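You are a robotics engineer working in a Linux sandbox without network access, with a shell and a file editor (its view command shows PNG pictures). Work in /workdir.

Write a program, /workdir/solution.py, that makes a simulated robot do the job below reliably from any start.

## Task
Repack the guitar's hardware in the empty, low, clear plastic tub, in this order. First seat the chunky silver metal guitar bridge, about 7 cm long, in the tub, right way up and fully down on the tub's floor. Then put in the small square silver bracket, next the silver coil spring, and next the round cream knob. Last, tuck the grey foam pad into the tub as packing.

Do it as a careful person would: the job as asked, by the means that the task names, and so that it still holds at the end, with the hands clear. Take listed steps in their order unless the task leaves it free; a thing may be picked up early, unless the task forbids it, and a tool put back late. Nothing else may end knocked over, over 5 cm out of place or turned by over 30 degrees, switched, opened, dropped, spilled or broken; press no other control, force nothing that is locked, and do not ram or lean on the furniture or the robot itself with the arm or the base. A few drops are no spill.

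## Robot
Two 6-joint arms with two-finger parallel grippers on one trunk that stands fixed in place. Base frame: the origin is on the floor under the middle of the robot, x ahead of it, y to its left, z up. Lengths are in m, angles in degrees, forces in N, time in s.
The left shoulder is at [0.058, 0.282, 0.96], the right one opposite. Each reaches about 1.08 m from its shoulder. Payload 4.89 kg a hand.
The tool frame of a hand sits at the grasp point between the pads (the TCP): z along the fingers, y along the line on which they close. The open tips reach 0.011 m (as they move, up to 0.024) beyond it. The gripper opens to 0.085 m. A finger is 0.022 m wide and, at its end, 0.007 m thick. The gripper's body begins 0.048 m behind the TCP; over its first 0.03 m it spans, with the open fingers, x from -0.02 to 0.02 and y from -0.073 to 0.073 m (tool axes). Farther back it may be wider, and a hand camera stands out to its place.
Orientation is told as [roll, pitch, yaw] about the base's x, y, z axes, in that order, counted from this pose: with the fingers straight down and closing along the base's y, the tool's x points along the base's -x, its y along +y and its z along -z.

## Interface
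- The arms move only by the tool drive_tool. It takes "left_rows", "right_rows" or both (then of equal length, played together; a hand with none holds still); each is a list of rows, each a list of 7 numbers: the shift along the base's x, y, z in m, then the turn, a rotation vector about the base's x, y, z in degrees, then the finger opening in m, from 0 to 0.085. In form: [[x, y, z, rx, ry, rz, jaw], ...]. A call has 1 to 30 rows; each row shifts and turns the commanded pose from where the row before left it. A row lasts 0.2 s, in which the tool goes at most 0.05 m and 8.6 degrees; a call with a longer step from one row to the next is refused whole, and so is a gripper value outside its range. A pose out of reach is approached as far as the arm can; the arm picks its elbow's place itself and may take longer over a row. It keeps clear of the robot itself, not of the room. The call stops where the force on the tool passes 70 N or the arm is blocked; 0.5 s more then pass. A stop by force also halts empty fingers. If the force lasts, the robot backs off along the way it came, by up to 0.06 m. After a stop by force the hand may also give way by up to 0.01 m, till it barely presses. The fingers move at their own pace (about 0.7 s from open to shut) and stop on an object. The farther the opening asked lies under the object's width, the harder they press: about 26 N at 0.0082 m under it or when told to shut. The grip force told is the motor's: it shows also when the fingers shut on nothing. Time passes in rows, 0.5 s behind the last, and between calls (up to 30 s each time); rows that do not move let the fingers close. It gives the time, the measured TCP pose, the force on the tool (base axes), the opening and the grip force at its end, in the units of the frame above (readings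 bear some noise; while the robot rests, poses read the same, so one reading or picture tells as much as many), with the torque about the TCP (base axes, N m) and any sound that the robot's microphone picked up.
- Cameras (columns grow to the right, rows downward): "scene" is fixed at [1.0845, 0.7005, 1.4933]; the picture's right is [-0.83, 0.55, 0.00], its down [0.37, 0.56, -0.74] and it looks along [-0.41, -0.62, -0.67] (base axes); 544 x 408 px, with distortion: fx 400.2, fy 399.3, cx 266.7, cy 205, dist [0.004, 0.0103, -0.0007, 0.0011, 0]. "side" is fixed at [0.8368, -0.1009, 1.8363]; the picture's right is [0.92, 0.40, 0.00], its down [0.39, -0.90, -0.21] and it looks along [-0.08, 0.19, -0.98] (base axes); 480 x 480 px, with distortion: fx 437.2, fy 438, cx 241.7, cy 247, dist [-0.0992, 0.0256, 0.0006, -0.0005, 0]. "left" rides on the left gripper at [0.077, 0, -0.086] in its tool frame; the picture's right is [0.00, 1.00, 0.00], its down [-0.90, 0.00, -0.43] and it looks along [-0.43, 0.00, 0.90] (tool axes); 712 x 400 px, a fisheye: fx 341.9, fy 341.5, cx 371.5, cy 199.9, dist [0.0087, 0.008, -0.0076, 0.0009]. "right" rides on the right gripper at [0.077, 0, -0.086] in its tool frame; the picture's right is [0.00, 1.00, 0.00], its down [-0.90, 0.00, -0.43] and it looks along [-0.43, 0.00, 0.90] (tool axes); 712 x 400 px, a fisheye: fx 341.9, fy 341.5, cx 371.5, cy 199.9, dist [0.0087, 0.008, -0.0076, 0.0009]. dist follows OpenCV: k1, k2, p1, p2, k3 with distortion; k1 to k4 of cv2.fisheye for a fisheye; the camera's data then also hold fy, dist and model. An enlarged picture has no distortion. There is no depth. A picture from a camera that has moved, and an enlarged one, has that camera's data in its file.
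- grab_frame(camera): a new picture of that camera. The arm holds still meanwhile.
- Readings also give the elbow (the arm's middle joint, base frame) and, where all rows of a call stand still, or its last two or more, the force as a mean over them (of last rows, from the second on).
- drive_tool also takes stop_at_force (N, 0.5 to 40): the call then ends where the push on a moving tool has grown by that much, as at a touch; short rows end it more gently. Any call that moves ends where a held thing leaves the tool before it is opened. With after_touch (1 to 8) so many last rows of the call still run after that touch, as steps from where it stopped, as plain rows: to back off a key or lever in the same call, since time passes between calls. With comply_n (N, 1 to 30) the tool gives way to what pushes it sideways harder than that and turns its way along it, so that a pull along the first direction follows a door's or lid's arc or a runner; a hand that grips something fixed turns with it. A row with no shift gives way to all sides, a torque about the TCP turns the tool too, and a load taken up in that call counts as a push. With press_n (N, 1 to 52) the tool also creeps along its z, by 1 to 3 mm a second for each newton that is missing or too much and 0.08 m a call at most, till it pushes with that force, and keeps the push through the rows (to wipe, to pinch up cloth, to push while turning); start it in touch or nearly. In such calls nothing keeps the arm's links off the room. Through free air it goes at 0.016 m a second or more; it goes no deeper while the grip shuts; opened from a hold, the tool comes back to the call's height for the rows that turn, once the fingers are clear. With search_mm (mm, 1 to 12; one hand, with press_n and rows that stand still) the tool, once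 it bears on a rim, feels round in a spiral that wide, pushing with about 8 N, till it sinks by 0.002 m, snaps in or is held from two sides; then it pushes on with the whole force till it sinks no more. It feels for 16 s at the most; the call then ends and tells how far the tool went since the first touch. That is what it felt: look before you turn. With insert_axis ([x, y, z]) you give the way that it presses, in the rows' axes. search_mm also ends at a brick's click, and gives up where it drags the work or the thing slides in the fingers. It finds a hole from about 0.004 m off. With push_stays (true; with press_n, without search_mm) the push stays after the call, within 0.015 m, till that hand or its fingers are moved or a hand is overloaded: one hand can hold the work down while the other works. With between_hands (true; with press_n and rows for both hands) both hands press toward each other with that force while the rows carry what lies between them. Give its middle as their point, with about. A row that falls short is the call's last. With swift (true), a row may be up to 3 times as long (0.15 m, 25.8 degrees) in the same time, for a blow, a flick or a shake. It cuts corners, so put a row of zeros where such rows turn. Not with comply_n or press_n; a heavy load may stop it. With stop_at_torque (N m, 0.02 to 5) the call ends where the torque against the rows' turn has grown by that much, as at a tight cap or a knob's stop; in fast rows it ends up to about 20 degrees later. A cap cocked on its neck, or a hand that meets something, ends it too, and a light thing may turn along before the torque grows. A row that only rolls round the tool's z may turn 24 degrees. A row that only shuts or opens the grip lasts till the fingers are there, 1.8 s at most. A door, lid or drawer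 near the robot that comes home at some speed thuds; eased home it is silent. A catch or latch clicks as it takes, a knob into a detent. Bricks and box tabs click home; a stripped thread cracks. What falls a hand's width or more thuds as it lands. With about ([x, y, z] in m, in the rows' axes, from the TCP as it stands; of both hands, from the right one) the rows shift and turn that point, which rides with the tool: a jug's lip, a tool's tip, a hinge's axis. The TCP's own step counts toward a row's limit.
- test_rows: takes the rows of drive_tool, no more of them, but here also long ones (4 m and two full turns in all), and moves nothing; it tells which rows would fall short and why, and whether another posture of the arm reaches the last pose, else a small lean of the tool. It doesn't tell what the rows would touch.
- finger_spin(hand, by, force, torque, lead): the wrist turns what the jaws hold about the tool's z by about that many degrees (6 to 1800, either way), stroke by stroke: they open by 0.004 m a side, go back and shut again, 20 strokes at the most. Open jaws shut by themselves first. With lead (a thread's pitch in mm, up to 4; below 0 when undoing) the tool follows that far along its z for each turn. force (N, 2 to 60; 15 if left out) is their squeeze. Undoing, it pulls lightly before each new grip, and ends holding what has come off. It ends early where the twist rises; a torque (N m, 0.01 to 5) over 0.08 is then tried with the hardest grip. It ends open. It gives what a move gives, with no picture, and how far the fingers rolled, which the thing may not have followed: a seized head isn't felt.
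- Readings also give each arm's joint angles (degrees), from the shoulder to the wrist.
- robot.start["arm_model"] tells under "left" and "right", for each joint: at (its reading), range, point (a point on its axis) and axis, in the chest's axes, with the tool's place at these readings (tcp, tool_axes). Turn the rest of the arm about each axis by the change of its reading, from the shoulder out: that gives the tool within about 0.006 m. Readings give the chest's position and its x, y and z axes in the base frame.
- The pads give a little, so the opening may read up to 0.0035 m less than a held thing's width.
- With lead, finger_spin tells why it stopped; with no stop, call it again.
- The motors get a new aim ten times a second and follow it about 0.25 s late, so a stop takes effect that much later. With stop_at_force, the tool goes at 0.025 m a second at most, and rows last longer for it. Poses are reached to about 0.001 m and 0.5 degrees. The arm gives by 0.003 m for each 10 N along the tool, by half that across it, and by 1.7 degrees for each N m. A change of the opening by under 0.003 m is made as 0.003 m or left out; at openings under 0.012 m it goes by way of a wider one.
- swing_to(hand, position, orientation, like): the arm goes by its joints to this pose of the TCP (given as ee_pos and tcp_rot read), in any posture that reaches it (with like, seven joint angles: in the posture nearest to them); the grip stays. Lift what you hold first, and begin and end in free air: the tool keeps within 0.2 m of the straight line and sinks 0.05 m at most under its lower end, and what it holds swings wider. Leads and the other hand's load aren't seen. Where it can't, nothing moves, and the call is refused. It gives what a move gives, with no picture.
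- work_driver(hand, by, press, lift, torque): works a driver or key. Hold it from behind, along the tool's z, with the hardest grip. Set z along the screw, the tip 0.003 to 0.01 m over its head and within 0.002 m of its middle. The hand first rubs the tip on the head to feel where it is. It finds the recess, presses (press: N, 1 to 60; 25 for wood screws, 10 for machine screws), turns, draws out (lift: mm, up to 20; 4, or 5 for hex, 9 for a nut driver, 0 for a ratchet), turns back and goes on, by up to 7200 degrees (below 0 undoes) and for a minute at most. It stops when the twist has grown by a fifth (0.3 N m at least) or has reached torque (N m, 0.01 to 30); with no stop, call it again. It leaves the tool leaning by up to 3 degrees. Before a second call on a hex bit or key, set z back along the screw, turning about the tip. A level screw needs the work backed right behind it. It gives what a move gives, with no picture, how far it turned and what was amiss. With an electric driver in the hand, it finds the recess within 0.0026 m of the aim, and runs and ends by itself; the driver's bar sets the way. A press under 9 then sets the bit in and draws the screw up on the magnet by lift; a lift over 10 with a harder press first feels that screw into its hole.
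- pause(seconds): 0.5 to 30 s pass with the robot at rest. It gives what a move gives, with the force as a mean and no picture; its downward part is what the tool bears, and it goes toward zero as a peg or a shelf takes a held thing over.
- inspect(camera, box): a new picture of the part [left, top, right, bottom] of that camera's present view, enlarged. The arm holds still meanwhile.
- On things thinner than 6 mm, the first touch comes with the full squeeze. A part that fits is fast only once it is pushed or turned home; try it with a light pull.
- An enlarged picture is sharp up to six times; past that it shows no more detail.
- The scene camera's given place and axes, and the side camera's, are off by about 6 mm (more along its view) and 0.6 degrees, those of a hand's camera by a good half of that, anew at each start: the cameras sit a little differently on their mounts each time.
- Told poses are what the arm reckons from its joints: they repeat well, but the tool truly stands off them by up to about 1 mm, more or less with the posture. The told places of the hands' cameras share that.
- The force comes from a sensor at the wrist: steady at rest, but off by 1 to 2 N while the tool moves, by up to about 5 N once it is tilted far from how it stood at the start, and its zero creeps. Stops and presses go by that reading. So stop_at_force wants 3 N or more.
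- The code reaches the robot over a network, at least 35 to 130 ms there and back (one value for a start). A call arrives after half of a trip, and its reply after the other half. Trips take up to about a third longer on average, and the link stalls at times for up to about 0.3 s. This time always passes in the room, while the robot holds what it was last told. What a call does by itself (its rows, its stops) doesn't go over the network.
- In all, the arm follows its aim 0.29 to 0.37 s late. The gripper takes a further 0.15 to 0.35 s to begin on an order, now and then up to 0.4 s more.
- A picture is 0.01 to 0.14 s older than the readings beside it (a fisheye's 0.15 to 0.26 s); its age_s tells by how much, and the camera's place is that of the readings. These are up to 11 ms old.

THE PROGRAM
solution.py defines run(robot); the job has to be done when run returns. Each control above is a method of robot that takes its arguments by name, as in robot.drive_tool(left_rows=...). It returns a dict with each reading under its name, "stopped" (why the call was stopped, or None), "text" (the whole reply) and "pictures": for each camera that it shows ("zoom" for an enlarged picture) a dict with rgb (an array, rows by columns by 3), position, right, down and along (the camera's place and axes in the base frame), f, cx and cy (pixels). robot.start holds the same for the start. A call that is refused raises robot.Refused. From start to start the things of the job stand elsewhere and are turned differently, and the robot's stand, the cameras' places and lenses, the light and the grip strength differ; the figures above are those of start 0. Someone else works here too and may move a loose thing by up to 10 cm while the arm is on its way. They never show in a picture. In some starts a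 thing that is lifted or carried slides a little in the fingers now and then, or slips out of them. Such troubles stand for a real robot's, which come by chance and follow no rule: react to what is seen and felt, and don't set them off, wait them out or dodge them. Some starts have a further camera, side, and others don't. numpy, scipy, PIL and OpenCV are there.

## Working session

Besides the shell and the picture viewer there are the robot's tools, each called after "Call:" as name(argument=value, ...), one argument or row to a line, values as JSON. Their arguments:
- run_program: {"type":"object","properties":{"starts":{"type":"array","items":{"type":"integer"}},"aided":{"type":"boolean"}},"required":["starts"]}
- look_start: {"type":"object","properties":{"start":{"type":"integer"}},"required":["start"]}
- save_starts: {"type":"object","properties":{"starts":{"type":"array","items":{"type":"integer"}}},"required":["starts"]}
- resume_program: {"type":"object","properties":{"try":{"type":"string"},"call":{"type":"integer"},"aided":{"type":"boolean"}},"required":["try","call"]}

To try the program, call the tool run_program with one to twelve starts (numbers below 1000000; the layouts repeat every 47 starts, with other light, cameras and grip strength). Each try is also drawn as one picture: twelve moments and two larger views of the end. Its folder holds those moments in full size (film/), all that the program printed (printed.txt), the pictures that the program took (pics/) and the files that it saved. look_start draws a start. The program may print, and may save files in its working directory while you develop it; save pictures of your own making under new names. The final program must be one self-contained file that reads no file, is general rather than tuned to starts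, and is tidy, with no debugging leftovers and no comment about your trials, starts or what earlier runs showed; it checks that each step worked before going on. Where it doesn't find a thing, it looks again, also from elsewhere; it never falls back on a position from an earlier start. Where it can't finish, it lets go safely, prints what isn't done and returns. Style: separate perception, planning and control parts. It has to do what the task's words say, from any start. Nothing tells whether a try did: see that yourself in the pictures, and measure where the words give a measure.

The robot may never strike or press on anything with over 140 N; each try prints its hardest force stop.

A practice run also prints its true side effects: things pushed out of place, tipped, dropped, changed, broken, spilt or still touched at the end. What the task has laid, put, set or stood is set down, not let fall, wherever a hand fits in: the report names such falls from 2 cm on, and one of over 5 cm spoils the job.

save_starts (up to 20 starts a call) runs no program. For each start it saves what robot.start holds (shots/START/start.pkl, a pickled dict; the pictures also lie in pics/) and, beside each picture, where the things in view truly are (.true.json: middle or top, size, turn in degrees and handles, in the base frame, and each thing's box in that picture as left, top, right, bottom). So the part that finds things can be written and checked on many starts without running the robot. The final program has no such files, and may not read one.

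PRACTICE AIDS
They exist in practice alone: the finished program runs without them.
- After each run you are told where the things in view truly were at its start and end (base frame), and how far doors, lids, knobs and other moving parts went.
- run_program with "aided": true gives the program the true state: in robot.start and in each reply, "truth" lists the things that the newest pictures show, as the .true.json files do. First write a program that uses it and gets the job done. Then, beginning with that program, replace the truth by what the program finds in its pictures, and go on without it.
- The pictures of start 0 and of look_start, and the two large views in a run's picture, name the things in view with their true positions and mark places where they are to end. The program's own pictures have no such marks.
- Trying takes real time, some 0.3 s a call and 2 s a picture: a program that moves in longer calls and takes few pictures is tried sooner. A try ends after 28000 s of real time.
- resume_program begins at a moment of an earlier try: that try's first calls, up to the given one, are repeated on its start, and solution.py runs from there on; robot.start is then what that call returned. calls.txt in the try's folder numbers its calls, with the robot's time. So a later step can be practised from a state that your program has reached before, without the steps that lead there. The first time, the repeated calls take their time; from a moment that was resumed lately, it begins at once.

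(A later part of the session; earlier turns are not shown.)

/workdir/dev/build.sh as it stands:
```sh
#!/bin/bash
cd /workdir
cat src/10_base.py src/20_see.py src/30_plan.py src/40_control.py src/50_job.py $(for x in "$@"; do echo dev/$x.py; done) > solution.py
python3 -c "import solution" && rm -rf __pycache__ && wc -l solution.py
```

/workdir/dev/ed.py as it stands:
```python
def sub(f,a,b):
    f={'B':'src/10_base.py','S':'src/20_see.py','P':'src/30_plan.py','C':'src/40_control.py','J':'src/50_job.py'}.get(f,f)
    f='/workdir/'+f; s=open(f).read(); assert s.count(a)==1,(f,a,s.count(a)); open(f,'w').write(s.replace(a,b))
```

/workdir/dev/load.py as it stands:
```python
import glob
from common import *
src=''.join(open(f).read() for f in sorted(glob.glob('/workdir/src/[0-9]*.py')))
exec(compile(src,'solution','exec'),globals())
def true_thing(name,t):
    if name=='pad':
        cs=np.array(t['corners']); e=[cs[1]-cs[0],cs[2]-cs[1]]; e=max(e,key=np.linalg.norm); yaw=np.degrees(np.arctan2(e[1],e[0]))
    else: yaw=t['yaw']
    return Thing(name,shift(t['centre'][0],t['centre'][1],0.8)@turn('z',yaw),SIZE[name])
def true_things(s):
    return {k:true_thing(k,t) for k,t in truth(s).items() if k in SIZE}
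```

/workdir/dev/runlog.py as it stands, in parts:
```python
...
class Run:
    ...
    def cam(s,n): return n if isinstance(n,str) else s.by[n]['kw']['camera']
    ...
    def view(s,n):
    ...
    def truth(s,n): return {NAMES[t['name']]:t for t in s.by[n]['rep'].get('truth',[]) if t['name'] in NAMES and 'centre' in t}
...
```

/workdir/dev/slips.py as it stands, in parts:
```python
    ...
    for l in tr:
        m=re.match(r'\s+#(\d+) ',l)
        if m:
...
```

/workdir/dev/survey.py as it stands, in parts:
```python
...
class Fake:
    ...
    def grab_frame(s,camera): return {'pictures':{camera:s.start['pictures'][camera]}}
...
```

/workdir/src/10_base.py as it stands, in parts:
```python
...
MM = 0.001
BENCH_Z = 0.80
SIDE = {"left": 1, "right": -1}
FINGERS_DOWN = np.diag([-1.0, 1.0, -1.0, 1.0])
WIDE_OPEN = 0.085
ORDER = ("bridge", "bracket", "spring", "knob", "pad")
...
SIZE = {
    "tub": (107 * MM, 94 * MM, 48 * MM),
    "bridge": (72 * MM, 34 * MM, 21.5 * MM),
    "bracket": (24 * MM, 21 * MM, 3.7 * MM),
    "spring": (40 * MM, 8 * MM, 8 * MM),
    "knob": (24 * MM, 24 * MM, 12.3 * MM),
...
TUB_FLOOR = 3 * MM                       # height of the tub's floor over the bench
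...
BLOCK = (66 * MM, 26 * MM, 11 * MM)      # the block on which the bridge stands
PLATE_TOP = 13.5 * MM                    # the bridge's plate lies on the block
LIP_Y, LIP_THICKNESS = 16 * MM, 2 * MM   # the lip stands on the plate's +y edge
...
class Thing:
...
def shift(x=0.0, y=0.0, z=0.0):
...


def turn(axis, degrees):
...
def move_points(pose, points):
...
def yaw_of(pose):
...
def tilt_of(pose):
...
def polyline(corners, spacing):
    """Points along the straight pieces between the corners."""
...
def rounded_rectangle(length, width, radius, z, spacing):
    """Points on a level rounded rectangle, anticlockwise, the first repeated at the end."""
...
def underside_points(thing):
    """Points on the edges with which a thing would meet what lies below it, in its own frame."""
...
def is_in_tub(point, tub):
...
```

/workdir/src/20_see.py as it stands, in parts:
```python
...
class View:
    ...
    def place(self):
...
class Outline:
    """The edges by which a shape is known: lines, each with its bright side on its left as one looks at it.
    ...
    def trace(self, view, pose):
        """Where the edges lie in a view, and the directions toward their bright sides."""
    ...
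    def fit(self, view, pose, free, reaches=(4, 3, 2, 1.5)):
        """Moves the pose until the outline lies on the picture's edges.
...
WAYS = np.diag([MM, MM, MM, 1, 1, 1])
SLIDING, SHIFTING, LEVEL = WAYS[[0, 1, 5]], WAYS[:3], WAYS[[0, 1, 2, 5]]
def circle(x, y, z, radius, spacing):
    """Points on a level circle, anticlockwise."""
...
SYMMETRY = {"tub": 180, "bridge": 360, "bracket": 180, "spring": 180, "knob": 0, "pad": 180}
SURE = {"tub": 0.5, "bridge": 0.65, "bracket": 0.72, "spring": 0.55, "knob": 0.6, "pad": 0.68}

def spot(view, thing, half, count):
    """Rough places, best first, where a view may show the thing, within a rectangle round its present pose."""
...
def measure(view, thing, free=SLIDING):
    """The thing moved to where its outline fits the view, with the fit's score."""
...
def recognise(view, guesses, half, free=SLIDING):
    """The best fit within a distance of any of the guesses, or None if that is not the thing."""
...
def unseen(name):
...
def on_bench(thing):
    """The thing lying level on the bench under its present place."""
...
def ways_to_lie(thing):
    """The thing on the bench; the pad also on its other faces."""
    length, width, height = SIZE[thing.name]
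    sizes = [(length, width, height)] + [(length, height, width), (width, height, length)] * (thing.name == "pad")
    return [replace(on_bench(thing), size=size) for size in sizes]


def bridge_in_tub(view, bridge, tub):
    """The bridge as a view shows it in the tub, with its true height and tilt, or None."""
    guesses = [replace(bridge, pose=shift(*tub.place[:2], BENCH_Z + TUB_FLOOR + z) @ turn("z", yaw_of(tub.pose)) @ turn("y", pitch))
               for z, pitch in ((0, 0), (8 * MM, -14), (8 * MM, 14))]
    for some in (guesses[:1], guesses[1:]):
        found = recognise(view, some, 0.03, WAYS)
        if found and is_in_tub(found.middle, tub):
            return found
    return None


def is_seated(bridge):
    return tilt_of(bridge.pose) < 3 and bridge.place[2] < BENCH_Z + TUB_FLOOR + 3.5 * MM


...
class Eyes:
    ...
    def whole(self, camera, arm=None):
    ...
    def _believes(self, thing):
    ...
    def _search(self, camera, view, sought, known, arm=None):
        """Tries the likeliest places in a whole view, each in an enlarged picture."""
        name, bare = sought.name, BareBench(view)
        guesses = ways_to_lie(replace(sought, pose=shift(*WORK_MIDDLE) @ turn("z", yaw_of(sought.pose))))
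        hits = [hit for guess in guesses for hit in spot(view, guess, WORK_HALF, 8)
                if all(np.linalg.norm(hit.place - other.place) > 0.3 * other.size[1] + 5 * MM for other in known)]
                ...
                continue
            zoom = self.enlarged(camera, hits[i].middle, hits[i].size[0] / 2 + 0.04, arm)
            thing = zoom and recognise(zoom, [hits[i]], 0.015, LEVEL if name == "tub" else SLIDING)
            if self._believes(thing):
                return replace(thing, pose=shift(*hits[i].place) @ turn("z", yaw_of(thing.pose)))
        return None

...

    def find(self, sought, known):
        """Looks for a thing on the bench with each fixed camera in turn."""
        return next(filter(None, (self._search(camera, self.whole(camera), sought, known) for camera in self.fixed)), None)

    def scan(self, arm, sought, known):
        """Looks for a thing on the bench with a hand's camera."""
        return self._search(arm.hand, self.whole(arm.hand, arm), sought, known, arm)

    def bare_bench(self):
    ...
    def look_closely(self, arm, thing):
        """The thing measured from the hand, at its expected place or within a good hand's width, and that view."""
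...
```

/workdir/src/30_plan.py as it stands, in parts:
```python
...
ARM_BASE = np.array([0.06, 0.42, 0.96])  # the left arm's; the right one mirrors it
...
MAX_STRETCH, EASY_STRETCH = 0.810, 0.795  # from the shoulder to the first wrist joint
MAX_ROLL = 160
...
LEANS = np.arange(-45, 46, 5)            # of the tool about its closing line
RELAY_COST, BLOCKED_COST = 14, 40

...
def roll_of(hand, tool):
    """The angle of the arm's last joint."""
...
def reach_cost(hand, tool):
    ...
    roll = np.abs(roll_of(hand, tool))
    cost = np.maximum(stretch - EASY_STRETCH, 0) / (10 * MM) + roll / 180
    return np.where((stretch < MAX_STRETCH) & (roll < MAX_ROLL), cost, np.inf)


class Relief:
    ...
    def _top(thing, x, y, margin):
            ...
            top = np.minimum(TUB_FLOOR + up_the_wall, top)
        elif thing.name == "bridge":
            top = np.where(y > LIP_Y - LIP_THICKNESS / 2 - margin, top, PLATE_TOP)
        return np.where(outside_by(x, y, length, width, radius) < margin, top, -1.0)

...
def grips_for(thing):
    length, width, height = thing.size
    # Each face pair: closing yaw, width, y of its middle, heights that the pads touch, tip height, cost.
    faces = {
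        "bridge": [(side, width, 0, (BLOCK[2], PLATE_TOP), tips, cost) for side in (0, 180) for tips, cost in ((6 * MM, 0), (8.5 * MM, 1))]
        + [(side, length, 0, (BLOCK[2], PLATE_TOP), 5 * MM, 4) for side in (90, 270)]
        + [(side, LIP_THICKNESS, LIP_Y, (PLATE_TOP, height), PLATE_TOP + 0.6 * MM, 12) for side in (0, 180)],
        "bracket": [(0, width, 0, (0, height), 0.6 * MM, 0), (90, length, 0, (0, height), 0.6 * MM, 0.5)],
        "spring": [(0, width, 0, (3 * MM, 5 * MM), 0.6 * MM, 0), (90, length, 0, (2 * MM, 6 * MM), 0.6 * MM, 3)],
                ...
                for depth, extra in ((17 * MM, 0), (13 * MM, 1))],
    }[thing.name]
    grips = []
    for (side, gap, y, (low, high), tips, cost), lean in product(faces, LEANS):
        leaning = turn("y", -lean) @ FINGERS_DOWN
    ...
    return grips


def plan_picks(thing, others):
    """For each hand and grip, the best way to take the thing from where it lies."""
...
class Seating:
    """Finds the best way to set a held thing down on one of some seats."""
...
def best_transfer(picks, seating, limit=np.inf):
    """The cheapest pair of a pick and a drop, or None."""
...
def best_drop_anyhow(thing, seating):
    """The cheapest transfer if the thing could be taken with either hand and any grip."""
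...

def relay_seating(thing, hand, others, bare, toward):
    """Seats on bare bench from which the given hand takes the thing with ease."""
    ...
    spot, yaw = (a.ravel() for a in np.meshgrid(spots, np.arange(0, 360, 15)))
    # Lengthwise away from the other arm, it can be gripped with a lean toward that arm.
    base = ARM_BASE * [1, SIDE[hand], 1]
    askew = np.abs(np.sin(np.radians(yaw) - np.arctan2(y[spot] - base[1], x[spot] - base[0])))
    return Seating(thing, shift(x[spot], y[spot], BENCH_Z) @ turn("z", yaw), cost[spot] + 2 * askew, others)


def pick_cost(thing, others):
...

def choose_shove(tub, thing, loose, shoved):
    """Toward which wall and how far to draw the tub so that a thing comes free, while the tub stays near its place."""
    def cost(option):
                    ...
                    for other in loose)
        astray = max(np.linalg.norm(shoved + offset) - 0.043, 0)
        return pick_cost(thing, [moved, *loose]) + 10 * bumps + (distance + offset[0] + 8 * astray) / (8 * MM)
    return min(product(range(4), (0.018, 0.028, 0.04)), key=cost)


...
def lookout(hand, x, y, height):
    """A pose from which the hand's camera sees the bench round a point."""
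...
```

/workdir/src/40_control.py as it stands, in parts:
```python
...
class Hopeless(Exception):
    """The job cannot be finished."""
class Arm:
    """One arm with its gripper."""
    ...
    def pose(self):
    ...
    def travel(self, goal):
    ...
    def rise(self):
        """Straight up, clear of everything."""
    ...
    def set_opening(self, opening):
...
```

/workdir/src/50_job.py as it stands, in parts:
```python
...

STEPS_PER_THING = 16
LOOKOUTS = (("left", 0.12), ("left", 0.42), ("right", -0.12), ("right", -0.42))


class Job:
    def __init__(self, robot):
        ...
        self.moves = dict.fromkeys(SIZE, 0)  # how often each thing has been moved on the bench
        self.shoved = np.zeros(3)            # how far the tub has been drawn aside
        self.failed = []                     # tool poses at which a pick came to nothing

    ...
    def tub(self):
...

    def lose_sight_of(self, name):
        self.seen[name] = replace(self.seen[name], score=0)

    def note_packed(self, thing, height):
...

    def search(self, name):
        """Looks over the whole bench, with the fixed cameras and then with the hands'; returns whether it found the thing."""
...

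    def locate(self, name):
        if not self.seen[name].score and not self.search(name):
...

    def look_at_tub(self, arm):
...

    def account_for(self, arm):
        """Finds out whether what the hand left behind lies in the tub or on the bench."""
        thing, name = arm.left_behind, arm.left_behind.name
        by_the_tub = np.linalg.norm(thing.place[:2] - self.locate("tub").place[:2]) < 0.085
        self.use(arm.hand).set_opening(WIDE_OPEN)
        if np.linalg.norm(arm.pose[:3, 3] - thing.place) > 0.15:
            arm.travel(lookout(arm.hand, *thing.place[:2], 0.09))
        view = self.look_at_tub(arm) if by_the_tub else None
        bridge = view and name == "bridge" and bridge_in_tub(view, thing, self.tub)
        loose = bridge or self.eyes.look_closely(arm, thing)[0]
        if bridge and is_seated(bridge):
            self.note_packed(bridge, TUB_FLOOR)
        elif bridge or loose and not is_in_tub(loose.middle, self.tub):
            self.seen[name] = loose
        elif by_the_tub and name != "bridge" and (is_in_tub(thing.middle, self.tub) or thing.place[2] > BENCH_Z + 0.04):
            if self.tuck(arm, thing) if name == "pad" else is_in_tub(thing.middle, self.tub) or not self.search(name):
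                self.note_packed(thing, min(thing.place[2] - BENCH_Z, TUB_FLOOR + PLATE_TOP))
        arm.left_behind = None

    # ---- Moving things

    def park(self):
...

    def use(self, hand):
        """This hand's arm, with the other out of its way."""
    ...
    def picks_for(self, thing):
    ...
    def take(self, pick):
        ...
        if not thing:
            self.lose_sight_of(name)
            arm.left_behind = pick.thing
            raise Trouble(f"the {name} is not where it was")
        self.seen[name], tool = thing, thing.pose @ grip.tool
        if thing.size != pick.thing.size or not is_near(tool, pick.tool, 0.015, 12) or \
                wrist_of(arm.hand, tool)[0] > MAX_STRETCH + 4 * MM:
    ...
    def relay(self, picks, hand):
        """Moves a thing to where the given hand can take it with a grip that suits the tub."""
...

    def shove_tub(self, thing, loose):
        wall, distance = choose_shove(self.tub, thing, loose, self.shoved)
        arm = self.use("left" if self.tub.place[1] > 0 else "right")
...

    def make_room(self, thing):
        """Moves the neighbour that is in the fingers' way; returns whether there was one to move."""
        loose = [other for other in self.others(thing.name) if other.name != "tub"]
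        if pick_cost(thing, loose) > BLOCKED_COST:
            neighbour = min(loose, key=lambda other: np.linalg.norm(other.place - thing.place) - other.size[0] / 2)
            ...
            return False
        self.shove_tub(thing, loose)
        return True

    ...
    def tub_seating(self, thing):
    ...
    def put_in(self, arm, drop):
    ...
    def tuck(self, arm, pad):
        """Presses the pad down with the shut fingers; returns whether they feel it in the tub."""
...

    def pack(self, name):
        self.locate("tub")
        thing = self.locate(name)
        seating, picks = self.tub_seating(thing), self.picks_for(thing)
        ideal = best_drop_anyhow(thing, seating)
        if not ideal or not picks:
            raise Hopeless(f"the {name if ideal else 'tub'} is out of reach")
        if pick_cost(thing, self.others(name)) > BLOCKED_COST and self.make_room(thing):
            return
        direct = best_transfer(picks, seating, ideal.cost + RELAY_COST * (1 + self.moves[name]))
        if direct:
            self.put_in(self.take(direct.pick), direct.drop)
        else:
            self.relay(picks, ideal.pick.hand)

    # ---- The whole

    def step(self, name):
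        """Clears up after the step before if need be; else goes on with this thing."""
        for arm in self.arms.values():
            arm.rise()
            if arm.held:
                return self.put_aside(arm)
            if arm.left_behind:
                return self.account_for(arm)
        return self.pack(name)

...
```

```bash
cd /workdir/dev; cat > e1.py <<'E'
from ed import sub
sub('B','''    score: float = 1.0     # how well it was seen; zero while its place is unknown
''','''    score: float = 1.0     # how well it was seen; zero while its place is unknown
    upturned: bool = False
''')
sub('B','''def nudge(offset, rotation):''','''UPTURN = shift(0, 2.6 * MM, 17.2 * MM) @ turn("x", 166)  # leads from an upturned bridge's level frame to its own


def nudge(offset, rotation):''')
sub('S','''def outline_of(name, size):
    """The edges of a thing as it lies, seen from above."""
    length, width, height = size
''','''def string_holes(z):
    return [circle(10.75 * MM * i, -9 * MM, z, 1.75 * MM, MM) for i in np.arange(-2.5, 3)]


def outline_of(thing):
    """The edges of a thing as it lies, seen from above."""
    name, (length, width, height) = thing.name, thing.size
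''')
sub('S','''    if name == "bridge":
        x, y, z =''','''    if name == "bridge" and thing.upturned:
        plate = rounded_rectangle(length, width, MM, BLOCK[2], SP * MM)[::-1]
        return Outline(*(move_points(UPTURN, line) for line in (plate, *string_holes(0))))
    if name == "bridge":
        x, y, z =''')
sub('S','''        holes = np.vstack([circle(10.75 * MM * i, -9 * MM, z, 1.75 * MM, MM)[::-1] for i in np.arange(-2.5, 3)])
        return Outline(*(polyline(side, 1.5 * MM) for side in sides), *np.split(holes, 6))''','''        return Outline(*(polyline(side, 1.5 * MM) for side in sides), *(hole[::-1] for hole in string_holes(z)))''')
sub('S','''    outline = outline_of(thing.name, thing.size)
''','''    outline = outline_of(thing)
''')
sub('S','outline_of(thing.name, thing.size), view','outline_of(thing), view')
sub('S','''        self.parts = np.concatenate([np.full(len(line) - 1, i) for i, (line, _) in enumerate(lines)])
''','')
E
python3 e1.py; grep -n "parts" ../src/*.py; cat > t4.py <<'E'
import runlog,load
from runlog import *
import vw
G=outline_of.__globals__
cases=[(69,(20,21,26,29)),(71,(45,46,51,55,58)),(73,(82,86,90)),(75,(33,34,39,43))]
def best(v,t,up,half=0.02):
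    g=Thing('bridge',shift(*t['centre'][:2],0.8),SIZE['bridge'],upturned=up)
    return max((measure(v,h) for h in spot(v,g,half,3)),key=lambda f:f.score)
for s,ns in cases:
    R=Run(f'013_start{s}')
    for n in ns:
        v=R.view(n); t=R.truth(n).get('bridge') or R.truth(ns[0])['bridge']
        o=f'{s} #{n} {R.cam(n):5}'
        for sp in (1.5,2.5,4):
            G['SP']=sp; f=best(v,t,True)
            o+=f" | {f.score:.2f} e{np.round((f.place-t['centre'])[:2]*1e3).astype(int)} y{(yaw_of(f.pose)-t['yaw']+180)%360-180:.0f}"
        print(o,'| upright %.2f'%best(v,t,False).score)
for s in (69,70,71,72,73,75,77,78):
    R=Run(f'013_start{s}'); ns=[e['n'] for e in R.log if e['name']=='inspect']
    for n in (ns[1],next(n for n in ns if R.cam(n) in SIDE)):
        v=R.view(n); t=R.truth(n).get('bridge'); o=f'up {s} #{n}'
        if not t: continue
        for sp in (1.5,2.5,4):
            G['SP']=sp; o+=f' {best(v,t,True).score:.2f}'
        print(o,'| upright %.2f'%best(v,t,False).score)
E
python3 t4.py
```

```text
69 #20 left  | 0.54 e[ 0 -1] y-1 | 0.56 e[0 0] y-0 | 0.67 e[0 0] y-0 | upright 0.33
69 #21 left  | 0.50 e[ 0 -1] y-1 | 0.56 e[0 0] y-0 | 0.62 e[0 0] y-0 | upright 0.25
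69 #26 side  | 0.98 e[-8  1] y-0 | 0.98 e[-8  1] y-0 | 0.98 e[-8  1] y-0 | upright 0.43
69 #29 scene | 0.68 e[-9 16] y-1 | 0.74 e[-9 16] y-1 | 0.78 e[-9 16] y-1 | upright 0.39
71 #45 left  | 0.56 e[-1 -1] y0 | 0.63 e[-1 -1] y0 | 0.65 e[-1 -1] y1 | upright 0.37
71 #46 left  | 0.62 e[-1 -1] y0 | 0.68 e[-1 -1] y0 | 0.75 e[-1 -1] y1 | upright 0.42
71 #51 side  | 0.97 e[-4 17] y-0 | 0.98 e[-4 17] y-0 | 0.98 e[-4 17] y-0 | upright 0.52
71 #55 scene | 0.89 e[4 4] y0 | 0.92 e[4 4] y0 | 0.91 e[4 4] y0 | upright 0.68
71 #58 left  | 0.69 e[-2  1] y0 | 0.74 e[-2  1] y0 | 0.77 e[-2  1] y0 | upright 0.35
73 #82 right | 0.53 e[0 0] y-1 | 0.61 e[0 0] y-1 | 0.68 e[0 0] y-0 | upright 0.34
73 #86 side  | 0.98 e[-6  0] y-0 | 0.98 e[-6  0] y-0 | 0.98 e[-6  0] y-0 | upright 0.63
73 #90 scene | 0.64 e[ 0 -4] y-0 | 0.69 e[ 0 -4] y-0 | 0.74 e[ 0 -4] y-0 | upright 0.33
75 #33 left  | 0.82 e[0 1] y0 | 0.84 e[0 1] y0 | 0.87 e[0 1] y0 | upright 0.29
75 #34 left  | 0.82 e[0 1] y0 | 0.84 e[0 1] y0 | 0.87 e[0 1] y0 | upright 0.30
75 #39 side  | 0.75 e[1 9] y-0 | 0.79 e[1 9] y-0 | 0.83 e[1 9] y-0 | upright 0.42
75 #43 scene | 0.71 e[-16   6] y-0 | 0.74 e[-16   6] y-0 | 0.78 e[-16   6] y-0 | upright 0.48
up 69 #2 0.48 0.44 0.63 | upright 0.98
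up 69 #9 0.48 0.53 0.57 | upright 0.97
up 70 #2 0.64 0.54 0.51 | upright 0.97
up 70 #9 0.32 0.53 0.55 | upright 0.98
up 71 #2 0.46 0.40 0.50 | upright 0.98
up 71 #9 0.49 0.55 0.59 | upright 0.97
up 72 #2 0.33 0.40 0.50 | upright 0.98
up 72 #9 0.32 0.40 0.50 | upright 0.97
up 73 #2 0.46 0.52 0.58 | upright 0.98
up 73 #9 0.43 0.55 0.59 | upright 0.97
up 75 #2 0.45 0.44 0.59 | upright 0.98
up 75 #9 0.42 0.57 0.64 | upright 0.98
up 77 #2 0.47 0.40 0.50 | upright 0.98
up 77 #9 0.42 0.58 0.64 | upright 0.98
up 78 #2 0.48 0.63 0.66 | upright 0.97
up 78 #9 0.49 0.54 0.58 | upright 0.96
```

```bash
cd /workdir/dev; python3 - <<'E'
from ed import sub
sub('S','SP * MM','4 * MM')
E
cat > t5.py <<'E'
from runlog import *
for s in (69,71,75,77):
    R=Run(f'013_start{s}'); w=R.view('side')
    for n,name in zip(range(1,7),("tub","bridge","knob","bracket","pad","spring")):
        t=next((R.truth(k)[name] for k in range(0,8) if name in R.truth(k)),None)
        if R.by[n]['name']!='inspect' or not t: continue
        th=true_thing(name,t); z=R.view(n)
        h=spot(w,th,0.03,1)[0]; f=recognise(z,[h],0.015,LEVEL if name=='tub' else SLIDING)
        if f: print(s,name,'hit',np.round((h.place-th.place)[:2]*1e3,1),'fit',np.round((f.place-th.place)*1e3,1),end=' ; ')
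    print()
E
python3 t5.py; head -12 ../runs/013_start71/trace.txt | grep -v '#' | cut -c1-150; grep -A7 "survey ->" ../runs/013_start71/trace.txt | cut -c1-120
```

```text
69 tub hit [-10.6   1.8] fit [-8.9  1.3  2. ] ; 69 bridge hit [-9.1  1.8] fit [-8.2  1.8  0. ] ; 69 knob hit [-9.5  0. ] fit [-7.3  0.1  0. ] ; 69 bracket hit [-9.3  0. ] fit [-8.   0.5  0. ] ; 69 pad hit [-9.1 -0. ] fit [-8.6  0.6  0. ] ; 69 spring hit [-8.  0.] fit [-7.4 -0.2  0. ] ; 
71 tub hit [-5.1 15.4] fit [-3.7 16.3  1.9] ; 71 bridge hit [-5.5 16.4] fit [-4.4 18.1  0. ] ; 71 knob hit [-5.5 16.6] fit [-3.8 18.   0. ] ; 71 bracket hit [-5.7 19.1] fit [-4.7 19.5  0. ] ; 71 pad hit [-5.4 14.5] fit [-4.  15.7  0. ] ; 71 spring hit [-6. 14.] fit [-4.6 15.7  0. ] ; 
75 tub hit [0.  9.2] fit [-0.2  6.2  7.5] ; 75 bridge hit [1.9 9.3] fit [1.5 7.9 0. ] ; 75 knob hit [ 0.  10.7] fit [0.6 8.3 0. ] ; 75 bracket hit [0.  9.4] fit [1.5 7.7 0. ] ; 75 pad hit [0.  8.6] fit [0.1 7.9 0. ] ; 75 spring hit [ 0. 10.] fit [1.3 8.7 0. ] ; 
77 tub hit [0. 0.] fit [ 0.4  0.5 -1.1] ; 77 bridge hit [0.  3.2] fit [0.8 3.3 0. ] ; 77 knob hit [-1.6  0. ] fit [-0.6  0.8  0. ] ; 77 bracket hit [1.6 1.6] fit [1.6 2.2 0. ] ; 77 pad hit [-1.8 -1.8] fit [-1.6 -0.1  0. ] ; 77 spring hit [-2.  0.] fit [0.4 1.1 0. ] ; 
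  _search -> tub[852.5  70.5 800. ] y-43 t0.0 s0.89 [err [-5.5 14.5  0. ] yaw 0.0 @1]
  _search -> bridge[ 887.1 -111.9  800. ] y-112 t0.0 s0.98 [err [-4.9 16.1 -0.2] yaw -0.3 @2]
  _search -> knob[780.4 -88.9 800. ] y0 t0.0 s0.97 [err [-4.6 17.1  0.1] yaw 2.0 @3]
  _search -> bracket[ 897.9 -242.1  800. ] y80 t0.0 s0.98 [err [-5.1 18.9 -0.1] yaw -0.6 @4]
  _search -> pad[790.  430.2 800. ] y65 t0.0 s0.95 [err [-5.  14.2  0. ] yaw 64.8 @5]
  _search -> spring[954. 256. 800.] y14 t0.0 s0.93 [err [-6. 14.  0.] yaw 0.7 @6]
  survey -> 
    tub[852.5  56.1 800. ] y-43 t0.0 s0.89 [err [-5.5  0.1  0. ] yaw 0.0 @6]
    bridge[ 887.1 -126.2  800. ] y-112 t0.0 s0.98 [err [-4.9  1.8 -0.2] yaw -0.3 @6]
    bracket[ 897.9 -256.4  800. ] y80 t0.0 s0.98 [err [-5.1  4.6 -0.1] yaw -0.6 @6]
    spring[954.  241.6 800. ] y14 t0.0 s0.93 [err [-6.  -0.4  0. ] yaw 0.7 @6]
    knob[ 780.4 -103.3  800. ] y0 t0.0 s0.97 [err [-4.6  2.7  0.1] yaw 2.0 @6]
    pad[790.  415.8 800. ] y65 t0.0 s0.95 [err [-5.  -0.2  0. ] yaw 64.8 @6]
pack(bridge)
```

```bash
cd /workdir/dev; cat > t6.py <<'E'
from runlog import *
import re,time
def find_in_tub(view, thing, tub):
    levels = [(0, 0), (8 * MM, -14), (8 * MM, 14)] if thing.name == "bridge" else [(0, 0), (PLATE_TOP, 0)]
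    guesses = [replace(thing, pose=shift(*tub.place[:2], BENCH_Z + TUB_FLOOR + z) @ turn("z", yaw_of(tub.pose)) @ turn("y", pitch)) for z, pitch in levels]
    fits = [measure(view, hit, WAYS) for guess in guesses for hit in spot(view, guess, 0.04, 3)]
    return max(fits, key=lambda fit: fit.score)
out={k:[] for k in ('bracket','spring','knob')}; neg={k:[] for k in out}
for d in sorted(glob.glob('/workdir/runs/012_*'))+sorted(glob.glob('/workdir/runs/011_*'))[:6]:
    R=Run(d.split('/')[-1]); tr=open(d+'/trace.txt').read().split('\n'); n=0; acc=None
    for l in tr:
        m=re.match(r'\s+#(\d+) ',l)
        if m: n=int(m[1])
        if l.startswith('account_for'): acc='a'
        m=re.match(r'  look_closely -> \(tub\[(.*?)\] y(-?\d+)',l)
        if m and acc=='a': acc=(n,Thing('tub',shift(*np.array(m[1].split(),float)/1e3)@turn('z',float(m[2])),SIZE['tub']))
        m=re.match(r'note_packed\((\w+)',l)
        if m and isinstance(acc,tuple) and m[1]!='pad':
            v=R.view(acc[0]); done=ORDER.index(m[1])
            for name in out:
                if ORDER.index(name)<done: continue
                f=find_in_tub(v,unseen(name),acc[1])
                if name==m[1]:
                    t=R.truth(acc[0]).get(name); e=np.linalg.norm(f.middle-t['centre'])*1e3 if t else -1
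                    out[name].append(f'{f.score:.2f}/{e:.0f}')
                else: neg[name].append(round(f.score,2))
            acc=None
for k in out: print(k,*sorted(out[k]),'\n  absent',*sorted(neg[k])[::-1][:10])
E
time python3 t6.py
```

```text
bracket 0.35/67 0.36/67 0.36/76 0.37/54 0.37/70 0.38/49 0.38/55 0.38/56 0.40/24 0.42/57 0.43/56 0.43/57 0.44/54 0.48/2 0.51/1 0.52/1 0.57/2 
  absent 0.45 0.44 0.44 0.44 0.43 0.43 0.42 0.39 0.38 0.38
spring 0.37/42 0.40/70 0.41/40 0.46/80 0.59/26 0.61/52 0.64/10 0.73/62 0.74/37 0.75/68 0.77/61 0.78/42 0.78/51 0.82/66 0.91/7 0.92/19 0.94/6 
  absent 0.81 0.81 0.8 0.8 0.8 0.79 0.78 0.78 0.78 0.78
knob 0.23/20 0.53/2 0.56/2 0.58/1 0.61/2 0.61/2 0.63/1 0.63/3 0.64/2 0.65/2 0.67/2 0.74/2 0.81/2 0.91/1 0.91/1 0.91/2 0.94/1 
  absent 0.32 0.29 0.28 0.28 0.26 0.26 0.25 0.24 0.24 0.24
real	0m30.614s
user	0m29.119s
sys	0m1.679s
```

```bash
cd /workdir/dev; cat > e2.py <<'E'
from ed import sub
# ---- base
sub('B','''    length, width, height = thing.size
    rings = {
        "bridge": [(*BLOCK[:2], 0, 0), (length, width, 0, BLOCK[2])],''','''    length, width, height = thing.size
    if thing.upturned:
        lip = polyline([(-length / 2, LIP_Y, height), (length / 2, LIP_Y, height)], 5 * MM)
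        plate = rounded_rectangle(length, width, 0, PLATE_TOP, 5 * MM)
        return move_points(UPTURN, np.vstack([lip, plate, underside_points(replace(thing, upturned=False))]))
    rings = {
        "bridge": [(*BLOCK[:2], 0, 0), (length, width, 0, BLOCK[2])],''')
sub('B','''    upturned: bool = False
''','''    upturned: bool = False  # a bridge that lies on its lip, block up
''')
sub('B','''UPTURN = shift(0, 2.6 * MM, 17.2 * MM) @ turn("x", 166)  # leads from an upturned bridge's level frame to its own
''','''# An upturned bridge has a level frame like any other thing; this leads from there to its proper frame.
UPTURN = shift(0, 2.6 * MM, 17.2 * MM) @ turn("x", 166)
''')
# ---- see
sub('S','if name == "bridge" and thing.upturned:','if thing.upturned:')
sub('S','"bridge": 0.65, "bracket": 0.72, "spring": 0.55, "knob": 0.6, "pad": 0.68}','"bridge": 0.6, "bracket": 0.7, "spring": 0.55, "knob": 0.6, "pad": 0.6}')
sub('S','''    """The thing on the bench; the pad also on its other faces."""
    length, width, height = SIZE[thing.name]
    sizes = [(length, width, height)] + [(length, height, width), (width, height, length)] * (thing.name == "pad")
    return [replace(on_bench(thing), size=size) for size in sizes]
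''','''    """The thing on the bench; the bridge also upturned, the pad also on its other faces."""
    length, width, height = SIZE[thing.name]
    others = {"bridge": [{"upturned": True}], "pad": [{"size": (length, height, width)}, {"size": (width, height, length)}]}
    usual = Thing(thing.name, on_bench(thing).pose, SIZE[thing.name])
    return [usual] + [replace(usual, **way) for way in others.get(thing.name, [])]
''')
sub('S','''    guesses = [replace(bridge, pose=shift(*tub.place[:2], BENCH_Z + TUB_FLOOR + z) @ turn("z", yaw_of(tub.pose)) @ turn("y", pitch))
               for z, pitch in ((0, 0), (8 * MM, -14), (8 * MM, 14))]
    for some in (guesses[:1], guesses[1:]):
        found = recognise(view, some, 0.03, WAYS)
        if found and is_in_tub(found.middle, tub):
            return found
    return None
''','''    poses = tub.pose @ shift(z=TUB_FLOOR + np.array([0, 8, 8]) * MM) @ turn("y", np.array([0, -14, 14]))
    found = recognise(view, [replace(way, pose=pose) for way in ways_to_lie(bridge) for pose in poses], 0.03, WAYS)
    return found if found and is_in_tub(found.middle, tub) else None
''')
sub('S','return tilt_of(bridge.pose) < 3 and','return not bridge.upturned and tilt_of(bridge.pose) < 3 and')
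sub('S','''            thing = zoom and recognise(zoom, [hits[i]], 0.015, LEVEL if name == "tub" else SLIDING)
            if self._believes(thing):
                return replace(thing, pose=shift(*hits[i].place) @ turn("z", yaw_of(thing.pose)))
''','''            thing = zoom and recognise(zoom, ways_to_lie(hits[i]), 0.015)
            if self._believes(thing):
                return thing
''')
sub('S','''    def find(self, sought, known):
        """Looks for a thing on the bench with each fixed camera in turn."""
        return next(filter(None, (self._search(camera, self.whole(camera), sought, known) for camera in self.fixed)), None)

    def scan(self, arm, sought, known):
        """Looks for a thing on the bench with a hand's camera."""
        return self._search(arm.hand, self.whole(arm.hand, arm), sought, known, arm)
''','''    def scan(self, camera, sought, known, arm=None):
        """Looks for a thing all over the bench with one camera."""
        return self._search(camera, self.whole(camera, arm), sought, known, arm)
''')
# ---- plan
sub('P','''RELAY_COST, BLOCKED_COST''','''TURNING_LEAN = 65                        # at which an upturned bridge is taken to be turned over
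RELAY_COST, BLOCKED_COST''')
sub('P','''    cost = np.maximum(stretch - EASY_STRETCH, 0) / (10 * MM) + roll / 180
    return np.where((stretch < MAX_STRETCH) & (roll < MAX_ROLL), cost, np.inf)''','''    lean = 180 - tilt_of(tool)
    wrist_is_clear = (lean < 58) | (lean < TURNING_LEAN + 1) & (tool[..., 0, 2] > 0.6)  # low only on the robot's side
    cost = np.maximum(stretch - EASY_STRETCH, 0) / (10 * MM) + roll / 180
    return np.where((stretch < MAX_STRETCH) & (roll < MAX_ROLL) & wrist_is_clear, cost, np.inf)''')
sub('P','''        elif thing.name == "bridge":
            top =''','''        elif thing.name == "bridge" and not thing.upturned:
            top =''')
sub('P','''        "bracket": [(0, width, 0, (0, height), 0.6 * MM, 0),''','''        "upturned": [(side, length, -3 * MM, (2 * MM, 9 * MM), 1.5 * MM, 0) for side in (90, 270)]
        + [(side, BLOCK[1], 2 * MM, (11 * MM, 20 * MM), 11 * MM, 12) for side in (0, 180)],
        "bracket": [(0, width, 0, (0, height), 0.6 * MM, 0),''')
sub('P','''    }[thing.name]
    grips = []
    for (side, gap, y, (low, high), tips, cost), lean in product(faces, LEANS):''','''    }["upturned" if thing.upturned else thing.name]
    grips = []
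    for (side, gap, y, (low, high), tips, cost), lean in product(faces, [*LEANS] + [-TURNING_LEAN] * thing.upturned):''')
sub('P','''    # Lengthwise away from the other arm, it can be gripped with a lean toward that arm.
    base = ARM_BASE * [1, SIDE[hand], 1]
    askew = np.abs(np.sin(np.radians(yaw) - np.arctan2(y[spot] - base[1], x[spot] - base[0])))
    return Seating(thing, shift(x[spot], y[spot], BENCH_Z) @ turn("z", yaw), cost[spot] + 2 * askew, others)
''','''    seats = shift(x[spot], y[spot], BENCH_Z) @ turn("z", yaw)
    if thing.upturned:
        return turning_seating(thing, seats, cost[spot], others)
    # Lengthwise away from the other arm, it can be gripped with a lean toward that arm.
    base = ARM_BASE * [1, SIDE[hand], 1]
    askew = np.abs(np.sin(np.radians(yaw) - np.arctan2(y[spot] - base[1], x[spot] - base[0])))
    return Seating(thing, seats, cost[spot] + 2 * askew, others)
''')
sub('P','''def relay_seating(''','''def turning_seating(bridge, seats, costs, others):
    """Seats for an upturned bridge: best so far round that it tips onto its block, else lying well for the turning grip."""
    tipped = seats @ turn("x", 51) @ shift(y=BLOCK[1] / 2) @ np.linalg.inv(UPTURN)
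    askew = np.abs(np.degrees(np.arccos(seats[:, 0, 1])) - 25)
    return Seating(bridge, np.vstack([tipped, seats]), np.concatenate([costs, costs + 35 + askew / 3]), others)


def relay_seating(''')
sub('P','''def choose_shove(tub, thing, loose, shoved):''','''def choose_shove(tub, thing, loose, astray):''')
sub('P','''        astray = max(np.linalg.norm(shoved + offset) - 0.043, 0)
        return pick_cost(thing, [moved, *loose]) + 10 * bumps + (distance + offset[0] + 8 * astray) / (8 * MM)
    return min(product(range(4), (0.018, 0.028, 0.04)), key=cost)''','''        too_far = max(np.linalg.norm(astray + offset) - 0.7 * TUB_LEEWAY, 0)
        return pick_cost(thing, [moved, *loose]) + 10 * bumps + (distance + offset[0] + 8 * too_far) / (8 * MM)
    return min(product(range(4), (0.018, 0.028, 0.04, 0.06)), key=cost)''')
sub('P','''RELAY_COST, BLOCKED_COST''','''TUB_LEEWAY = 0.042                       # how far from its place the tub may be left
RELAY_COST, BLOCKED_COST''')
# ---- job
sub('J','STEPS_PER_THING = 16','STEPS_PER_THING = 24')
sub('J','''self.shoved = np.zeros(3)            # how far the tub has been drawn aside''','''self.astray = np.zeros(3)            # how far the tub has been drawn or knocked from its place''')
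s=open('/workdir/src/50_job.py').read()
a=s.index('    def search(self, name):'); b=s.index('    def locate(self, name):')
s=s[:a]+'''    def is_by_the_tub(self, thing):
        return thing.name != "tub" and np.linalg.norm(thing.place[:2] - self.locate("tub").place[:2]) < 0.065 + thing.size[0] / 2

    def look_down_on(self, x, y, height):
        """The nearer arm, with its camera over a point of the bench."""
        arm = self.use("left" if y > 0 else "right")
        arm.set_opening(WIDE_OPEN)
        arm.rise()
        arm.travel(lookout(arm.hand, x, y, height))
        return arm

    def sightings(self, name):
        """Where a thing may lie: at its last known place, then as the fixed cameras and the hands' see it."""
        yield self.seen[name]
        for camera in self.eyes.fixed:
            self.park()
            yield self.eyes.scan(camera, self.seen[name], self.others(name))
        for y in (0.12, 0.42, -0.12, -0.42):
            arm = self.look_down_on(0.82, y, 0.2)
            yield self.eyes.scan(arm.hand, self.seen[name], self.others(name), arm)

    def examine(self, arm, thing):
        """Looks closely for the bridge anywhere near a pose, for other things only outside the tub.

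        Notes what it sees, and returns whether the thing is there.
        """
        view = self.look_at_tub(arm) if self.is_by_the_tub(thing) else None
        bridge = view and thing.name == "bridge" and bridge_in_tub(view, thing, self.tub)
        found = bridge or self.eyes.look_closely(arm, thing)[0]
        if bridge and is_seated(bridge):
            self.note_packed(bridge, TUB_FLOOR)
        elif bridge or found and (thing.name == "tub" or not is_in_tub(found.middle, self.tub)):
            self.seen[thing.name] = found
        else:
            return False
        return True

    def search(self, name):
        """Looks all over the bench, and closely at each likely place; returns whether it found the thing."""
        return any(self.examine(self.look_down_on(*thing.place[:2], 0.09), thing) for thing in self.sightings(name) if thing)

'''+s[b:]
a=s.index('    def account_for(self, arm):'); b=s.index('    # ---- Moving things')
s=s[:a]+'''    def account_for(self, arm):
        """Finds out whether what the hand left behind lies in the tub or on the bench."""
        thing, name, tub_was = arm.left_behind, arm.left_behind.name, self.tub.place
        self.seen[name] = replace(thing, score=0)
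        fell = thing.place[2] > BENCH_Z + 0.04
        may_be_inside = self.is_by_the_tub(thing) and (fell or is_in_tub(thing.middle, self.tub))
        self.use(arm.hand).set_opening(WIDE_OPEN)
        found = np.linalg.norm(arm.pose[:3, 3] - thing.place) < 0.15 and self.examine(arm, thing)
        if name == "bridge":
            if fell and may_be_inside:
                self.astray += self.tub.place - tub_was
        elif may_be_inside and not found:
            if self.tuck(arm, thing) if name == "pad" else is_in_tub(thing.middle, self.tub) or not self.search(name):
                self.note_packed(thing, min(thing.place[2] - BENCH_Z, TUB_FLOOR + PLATE_TOP))
        arm.left_behind = None

'''+s[b:]
s=s.replace('LOOKOUTS = (("left", 0.12), ("left", 0.42), ("right", -0.12), ("right", -0.42))\n','').replace('self.shoved','self.astray')
open('/workdir/src/50_job.py','w').write(s)
sub('J','''            self.lose_sight_of(name)
            arm.left_behind = pick.thing
''','''            self.lose_sight_of(name)
            self.failed.append(pick.tool)
''')
sub('J','''        if thing.size != pick.thing.size or not is_near''','''        if (thing.size, thing.upturned) != (pick.thing.size, pick.thing.upturned) or not is_near''')
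sub('J','''    def shove_tub(self, thing, loose):
        wall, distance = choose_shove(self.tub, thing, loose, self.astray)''','''    def shove_tub(self, thing):
        """Draws the tub clear of a thing, and no farther from its place than need be."""
        wall, distance = choose_shove(self.tub, thing, self.neighbours(thing), self.astray)''')
sub('J','''        loose = [other for other in self.others(thing.name) if other.name != "tub"]
''','''        loose = self.neighbours(thing)
''')
sub('J','''        self.shove_tub(thing, loose)''','''        self.shove_tub(thing)''')
sub('J','''    def lose_sight_of(''','''    def neighbours(self, thing):
        return [other for other in self.others(thing.name) if other.name != "tub"]

    def lose_sight_of(''')
s=open('/workdir/src/50_job.py').read()
a=s.index('    def pack(self, name):'); b=s.index('    # ---- The whole')
s=s[:a]+'''    def pack(self, name):
        """Puts a thing into the tub, or takes a step toward that."""
        self.locate("tub")
        thing = self.locate(name)
        if name in self.inside:
            return
        picks = self.picks_for(thing)
        if not picks:
            raise Hopeless(f"the {name} is out of reach")
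        if pick_cost(thing, self.others(name)) > BLOCKED_COST and self.make_room(thing):
            return
        if thing.upturned:
            return self.relay(picks, picks[0].hand)
        seating = self.tub_seating(thing)
        ideal = best_drop_anyhow(thing, seating)
        if (not ideal or name == ORDER[-1] and np.linalg.norm(self.astray) > TUB_LEEWAY) and self.moves["tub"] < 7:
            return self.shove_tub(thing)
        if not ideal:
            raise Hopeless("the tub is out of reach")
        direct = best_transfer(picks, seating, ideal.cost + RELAY_COST * (1 + self.moves[name]))
        if direct:
            self.put_in(self.take(direct.pick), direct.drop)
        else:
            self.relay(picks, ideal.pick.hand)

'''+s[b:]
open('/workdir/src/50_job.py','w').write(s)
E
python3 e2.py; cat > t7.py <<'E'
from load import *
import time
np.set_printoptions(precision=3,suppress=True,linewidth=170)
class Bare:
    def room_at(s,x,y): return np.maximum(x-0.66,0)
tub=Thing('tub',shift(0.95,0.08,0.8),SIZE['tub'])
for yaw in range(0,360,30):
    b=Thing('bridge',shift(0.9,-0.04,0.8)@turn('z',yaw),SIZE['bridge'],upturned=True)
    for it in range(3):
        t0=time.time(); picks=plan_picks(b,[tub]); tr=best_transfer(picks,relay_seating(b,'left',[tub],Bare(),tub.place))
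        p,d=tr.pick,tr.drop
        print(yaw,p.hand,'w%.0f lean %.0f roll %.0f c%.0f'%(p.grip.width*1e3,180-tilt_of(p.tool),roll_of(p.hand,p.tool),p.cost),'-> lean %.0f roll %.0f fall %.1f tilt %.0f'%(180-tilt_of(d.tool),roll_of(p.hand,d.tool),d.fall*1e3,tilt_of(d.rest@UPTURN)),d.tool[:3,2].round(1),'c%.0f %.1fs'%(d.cost,time.time()-t0),end=' || ')
        if tilt_of(d.rest)>5: break
        b=replace(b,pose=d.rest)
    print()
E
python3 t7.py
```

```text
0 right w72 lean 20 roll 79 c2 -> lean 20 roll 11 fall 0.0 tilt 166 [ 0.3  0.2 -0.9] c39 0.5s || 0 left w72 lean 65 roll -140 c20 -> lean 50 roll 4 fall 0.0 tilt 51 [ 0.7 -0.2 -0.6] c2 0.5s || 
30 left w72 lean 20 roll -41 c2 -> lean 20 roll -138 fall 0.0 tilt 166 [-0.3 -0.2 -0.9] c40 0.5s || 30 left w72 lean 65 roll -143 c20 -> lean 50 roll 3 fall 0.0 tilt 51 [ 0.7 -0.2 -0.6] c2 0.6s || 
60 right w72 lean 15 roll 132 c2 -> lean 15 roll -45 fall 0.0 tilt 166 [-0.2  0.1 -1. ] c39 0.5s || 60 right w72 lean 65 roll 140 c20 -> lean 50 roll -4 fall 0.0 tilt 51 [ 0.7  0.2 -0.6] c2 0.6s || 
90 right w72 lean 10 roll -16 c1 -> lean 10 roll 134 fall 0.0 tilt 166 [-0.2  0.1 -1. ] c39 0.5s || 90 right w72 lean 65 roll 142 c20 -> lean 50 roll -4 fall 0.0 tilt 51 [ 0.7  0.2 -0.6] c2 0.5s || 
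120 right w72 lean 10 roll 14 c1 -> lean 10 roll 134 fall 0.0 tilt 166 [-0.2  0.1 -1. ] c39 0.5s || 120 right w72 lean 65 roll 142 c20 -> lean 50 roll -4 fall 0.0 tilt 51 [ 0.7  0.2 -0.6] c2 0.6s || 
150 right w72 lean 10 roll 45 c1 -> lean 10 roll 134 fall 0.0 tilt 166 [-0.2  0.1 -1. ] c39 0.5s || 150 right w72 lean 65 roll 142 c20 -> lean 50 roll -4 fall 0.0 tilt 51 [ 0.7  0.2 -0.6] c2 0.5s || 
180 right w72 lean 15 roll -103 c3 -> lean 15 roll -45 fall 0.0 tilt 166 [-0.2  0.1 -1. ] c39 0.5s || 180 right w72 lean 65 roll 140 c20 -> lean 50 roll -4 fall 0.0 tilt 51 [ 0.7  0.2 -0.6] c2 0.5s || 
210 left w72 lean 20 roll -41 c2 -> lean 20 roll -11 fall 0.0 tilt 166 [ 0.3 -0.2 -0.9] c39 0.5s || 210 right w72 lean 65 roll 140 c20 -> lean 50 roll -4 fall 0.0 tilt 51 [ 0.7  0.2 -0.6] c2 0.6s || 
240 left w72 lean 15 roll -10 c2 -> lean 15 roll -11 fall 0.0 tilt 166 [ 0.2 -0.1 -1. ] c39 0.5s || 240 right w72 lean 65 roll 140 c20 -> lean 50 roll -4 fall 0.0 tilt 51 [ 0.7  0.2 -0.6] c2 0.6s || 
270 right w72 lean 10 roll -17 c1 -> lean 10 roll 10 fall 0.0 tilt 166 [ 0.2  0.1 -1. ] c39 0.6s || 270 left w72 lean 65 roll -140 c20 -> lean 50 roll 4 fall 0.0 tilt 51 [ 0.7 -0.2 -0.6] c2 0.6s || 
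300 left w72 lean 65 roll -141 c20 -> lean 50 roll 4 fall 0.0 tilt 51 [ 0.7 -0.2 -0.6] c2 0.6s || 
330 right w72 lean 10 roll 46 c1 -> lean 10 roll 10 fall 0.0 tilt 166 [ 0.2  0.1 -1. ] c39 0.5s || 330 left w72 lean 65 roll -140 c20 -> lean 50 roll 4 fall 0.0 tilt 51 [ 0.7 -0.2 -0.6] c2 0.5s || 
```

```bash
cd /workdir/dev; cat > resume.py <<'E'

_run0 = _run
def _run(spy):
    rep = spy.drive_tool(left_rows=[[0,0,0.02,0,0,0,0.085]]*2, right_rows=[[0,0,0,0,0,0,0.085]]*2)
    spy.start = rep
    for hand in SIDE:
        arm = Arm(spy, hand); arm.reading = rep
        arm.travel(shift(0.524, SIDE[hand] * 0.25, 1.1) @ FINGERS_DOWN); rep = arm.reading
    pics = {c: spy.grab_frame(camera=c)["pictures"][c] for c in ("side", "scene", "left", "right")}
    spy.start = {**rep, "pictures": pics}
    _run0(spy)
E
./build.sh spy resume; sed -n 14,20p ../runs/013_start69/calls.txt; sed -n 40,46p ../runs/013_start71/calls.txt
```

```text
1577 solution.py
14 38.7 s drive_tool
15 41.9 s drive_tool
16 43.7 s drive_tool
17 43.8 s inspect
18 45.4 s drive_tool
19 47.8 s drive_tool
20 47.9 s inspect
40 104.5 s drive_tool
41 107.2 s drive_tool
42 109.0 s drive_tool
43 109.1 s inspect
44 111.3 s drive_tool
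45 111.4 s inspect
46 113.8 s inspect
```

Call:
resume_program(
  try="013_start69",
  call=16,
  aided=true,
)

```text
start 69: the program ran to its end; ended at 336 s after 108 calls; force stops 0; side effects: hardware tub was pushed out of place; picture: runs/015_start69/film.png
truly, at the start (base frame, m): guitar bridge middle [0.846, -0.076, 0.811], turned 131.0 degrees; clear hardware tub top [0.967, 0.017, 0.803], turned -2.0 degrees; jack bracket middle [0.921, 0.208, 0.802], turned 47.0 degrees; clear hardware tub middle [0.967, 0.017, 0.824], turned -6.0 degrees; tremolo spring middle [0.828, 0.409, 0.804], turned -147.0 degrees; control knob middle [0.825, 0.351, 0.806], turned -151.0 degrees; grey foam cleaning pad middle [0.98, 0.14, 0.814]
truly, at the end (base frame, m): guitar bridge middle [0.851, 0.166, 0.816], turned 87.0 degrees; clear hardware tub top [0.982, 0.074, 0.803], turned -16.0 degrees; jack bracket middle [0.921, 0.208, 0.802], turned 47.0 degrees; clear hardware tub middle [0.982, 0.074, 0.824], turned -20.0 degrees; tremolo spring middle [0.828, 0.409, 0.804], turned -147.0 degrees; control knob middle [0.825, 0.351, 0.806], turned -151.0 degrees; grey foam cleaning pad middle [0.981, 0.142, 0.814]
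truly, parts that move: third tuning peg turns from 0 (shut) to 360 (open) degrees: 0 at the start, 0 to 0 on the way, 0 at the end; second tuning peg turns from 0 (shut) to 360 (open) degrees: 0 at the start, 0 to 0 on the way, 0 at the end; first tuning peg turns from 0 (shut) to 360 (open) degrees: 0 at the start, 0 to 0 on the way, 0 at the end; sixth tuning peg turns from 0 (shut) to 360 (open) degrees: -0 at the start, -0 to -0 on the way, -0 at the end; third string post turns from 0 (shut) to 360 (open) degrees: 0 at the start, 0 to 0 on the way, 0 at the end; sixth string post turns from 0 (shut) to 360 (open) degrees: -0 at the start, -0 to -0 on the way, -0 at the end; second string post turns from 0 (shut) to 360 (open) degrees: 0 at the start, 0 to 0 on the way, 0 at the end; fifth string post turns from 0 (shut) to 360 (open) degrees: -0 at the start, -0 to -0 on the way, -0 at the end
bridge: bridge slipped out x2 | Stopped, as bridge is nowhere to be seen. Not pack real 829 sim 336
```

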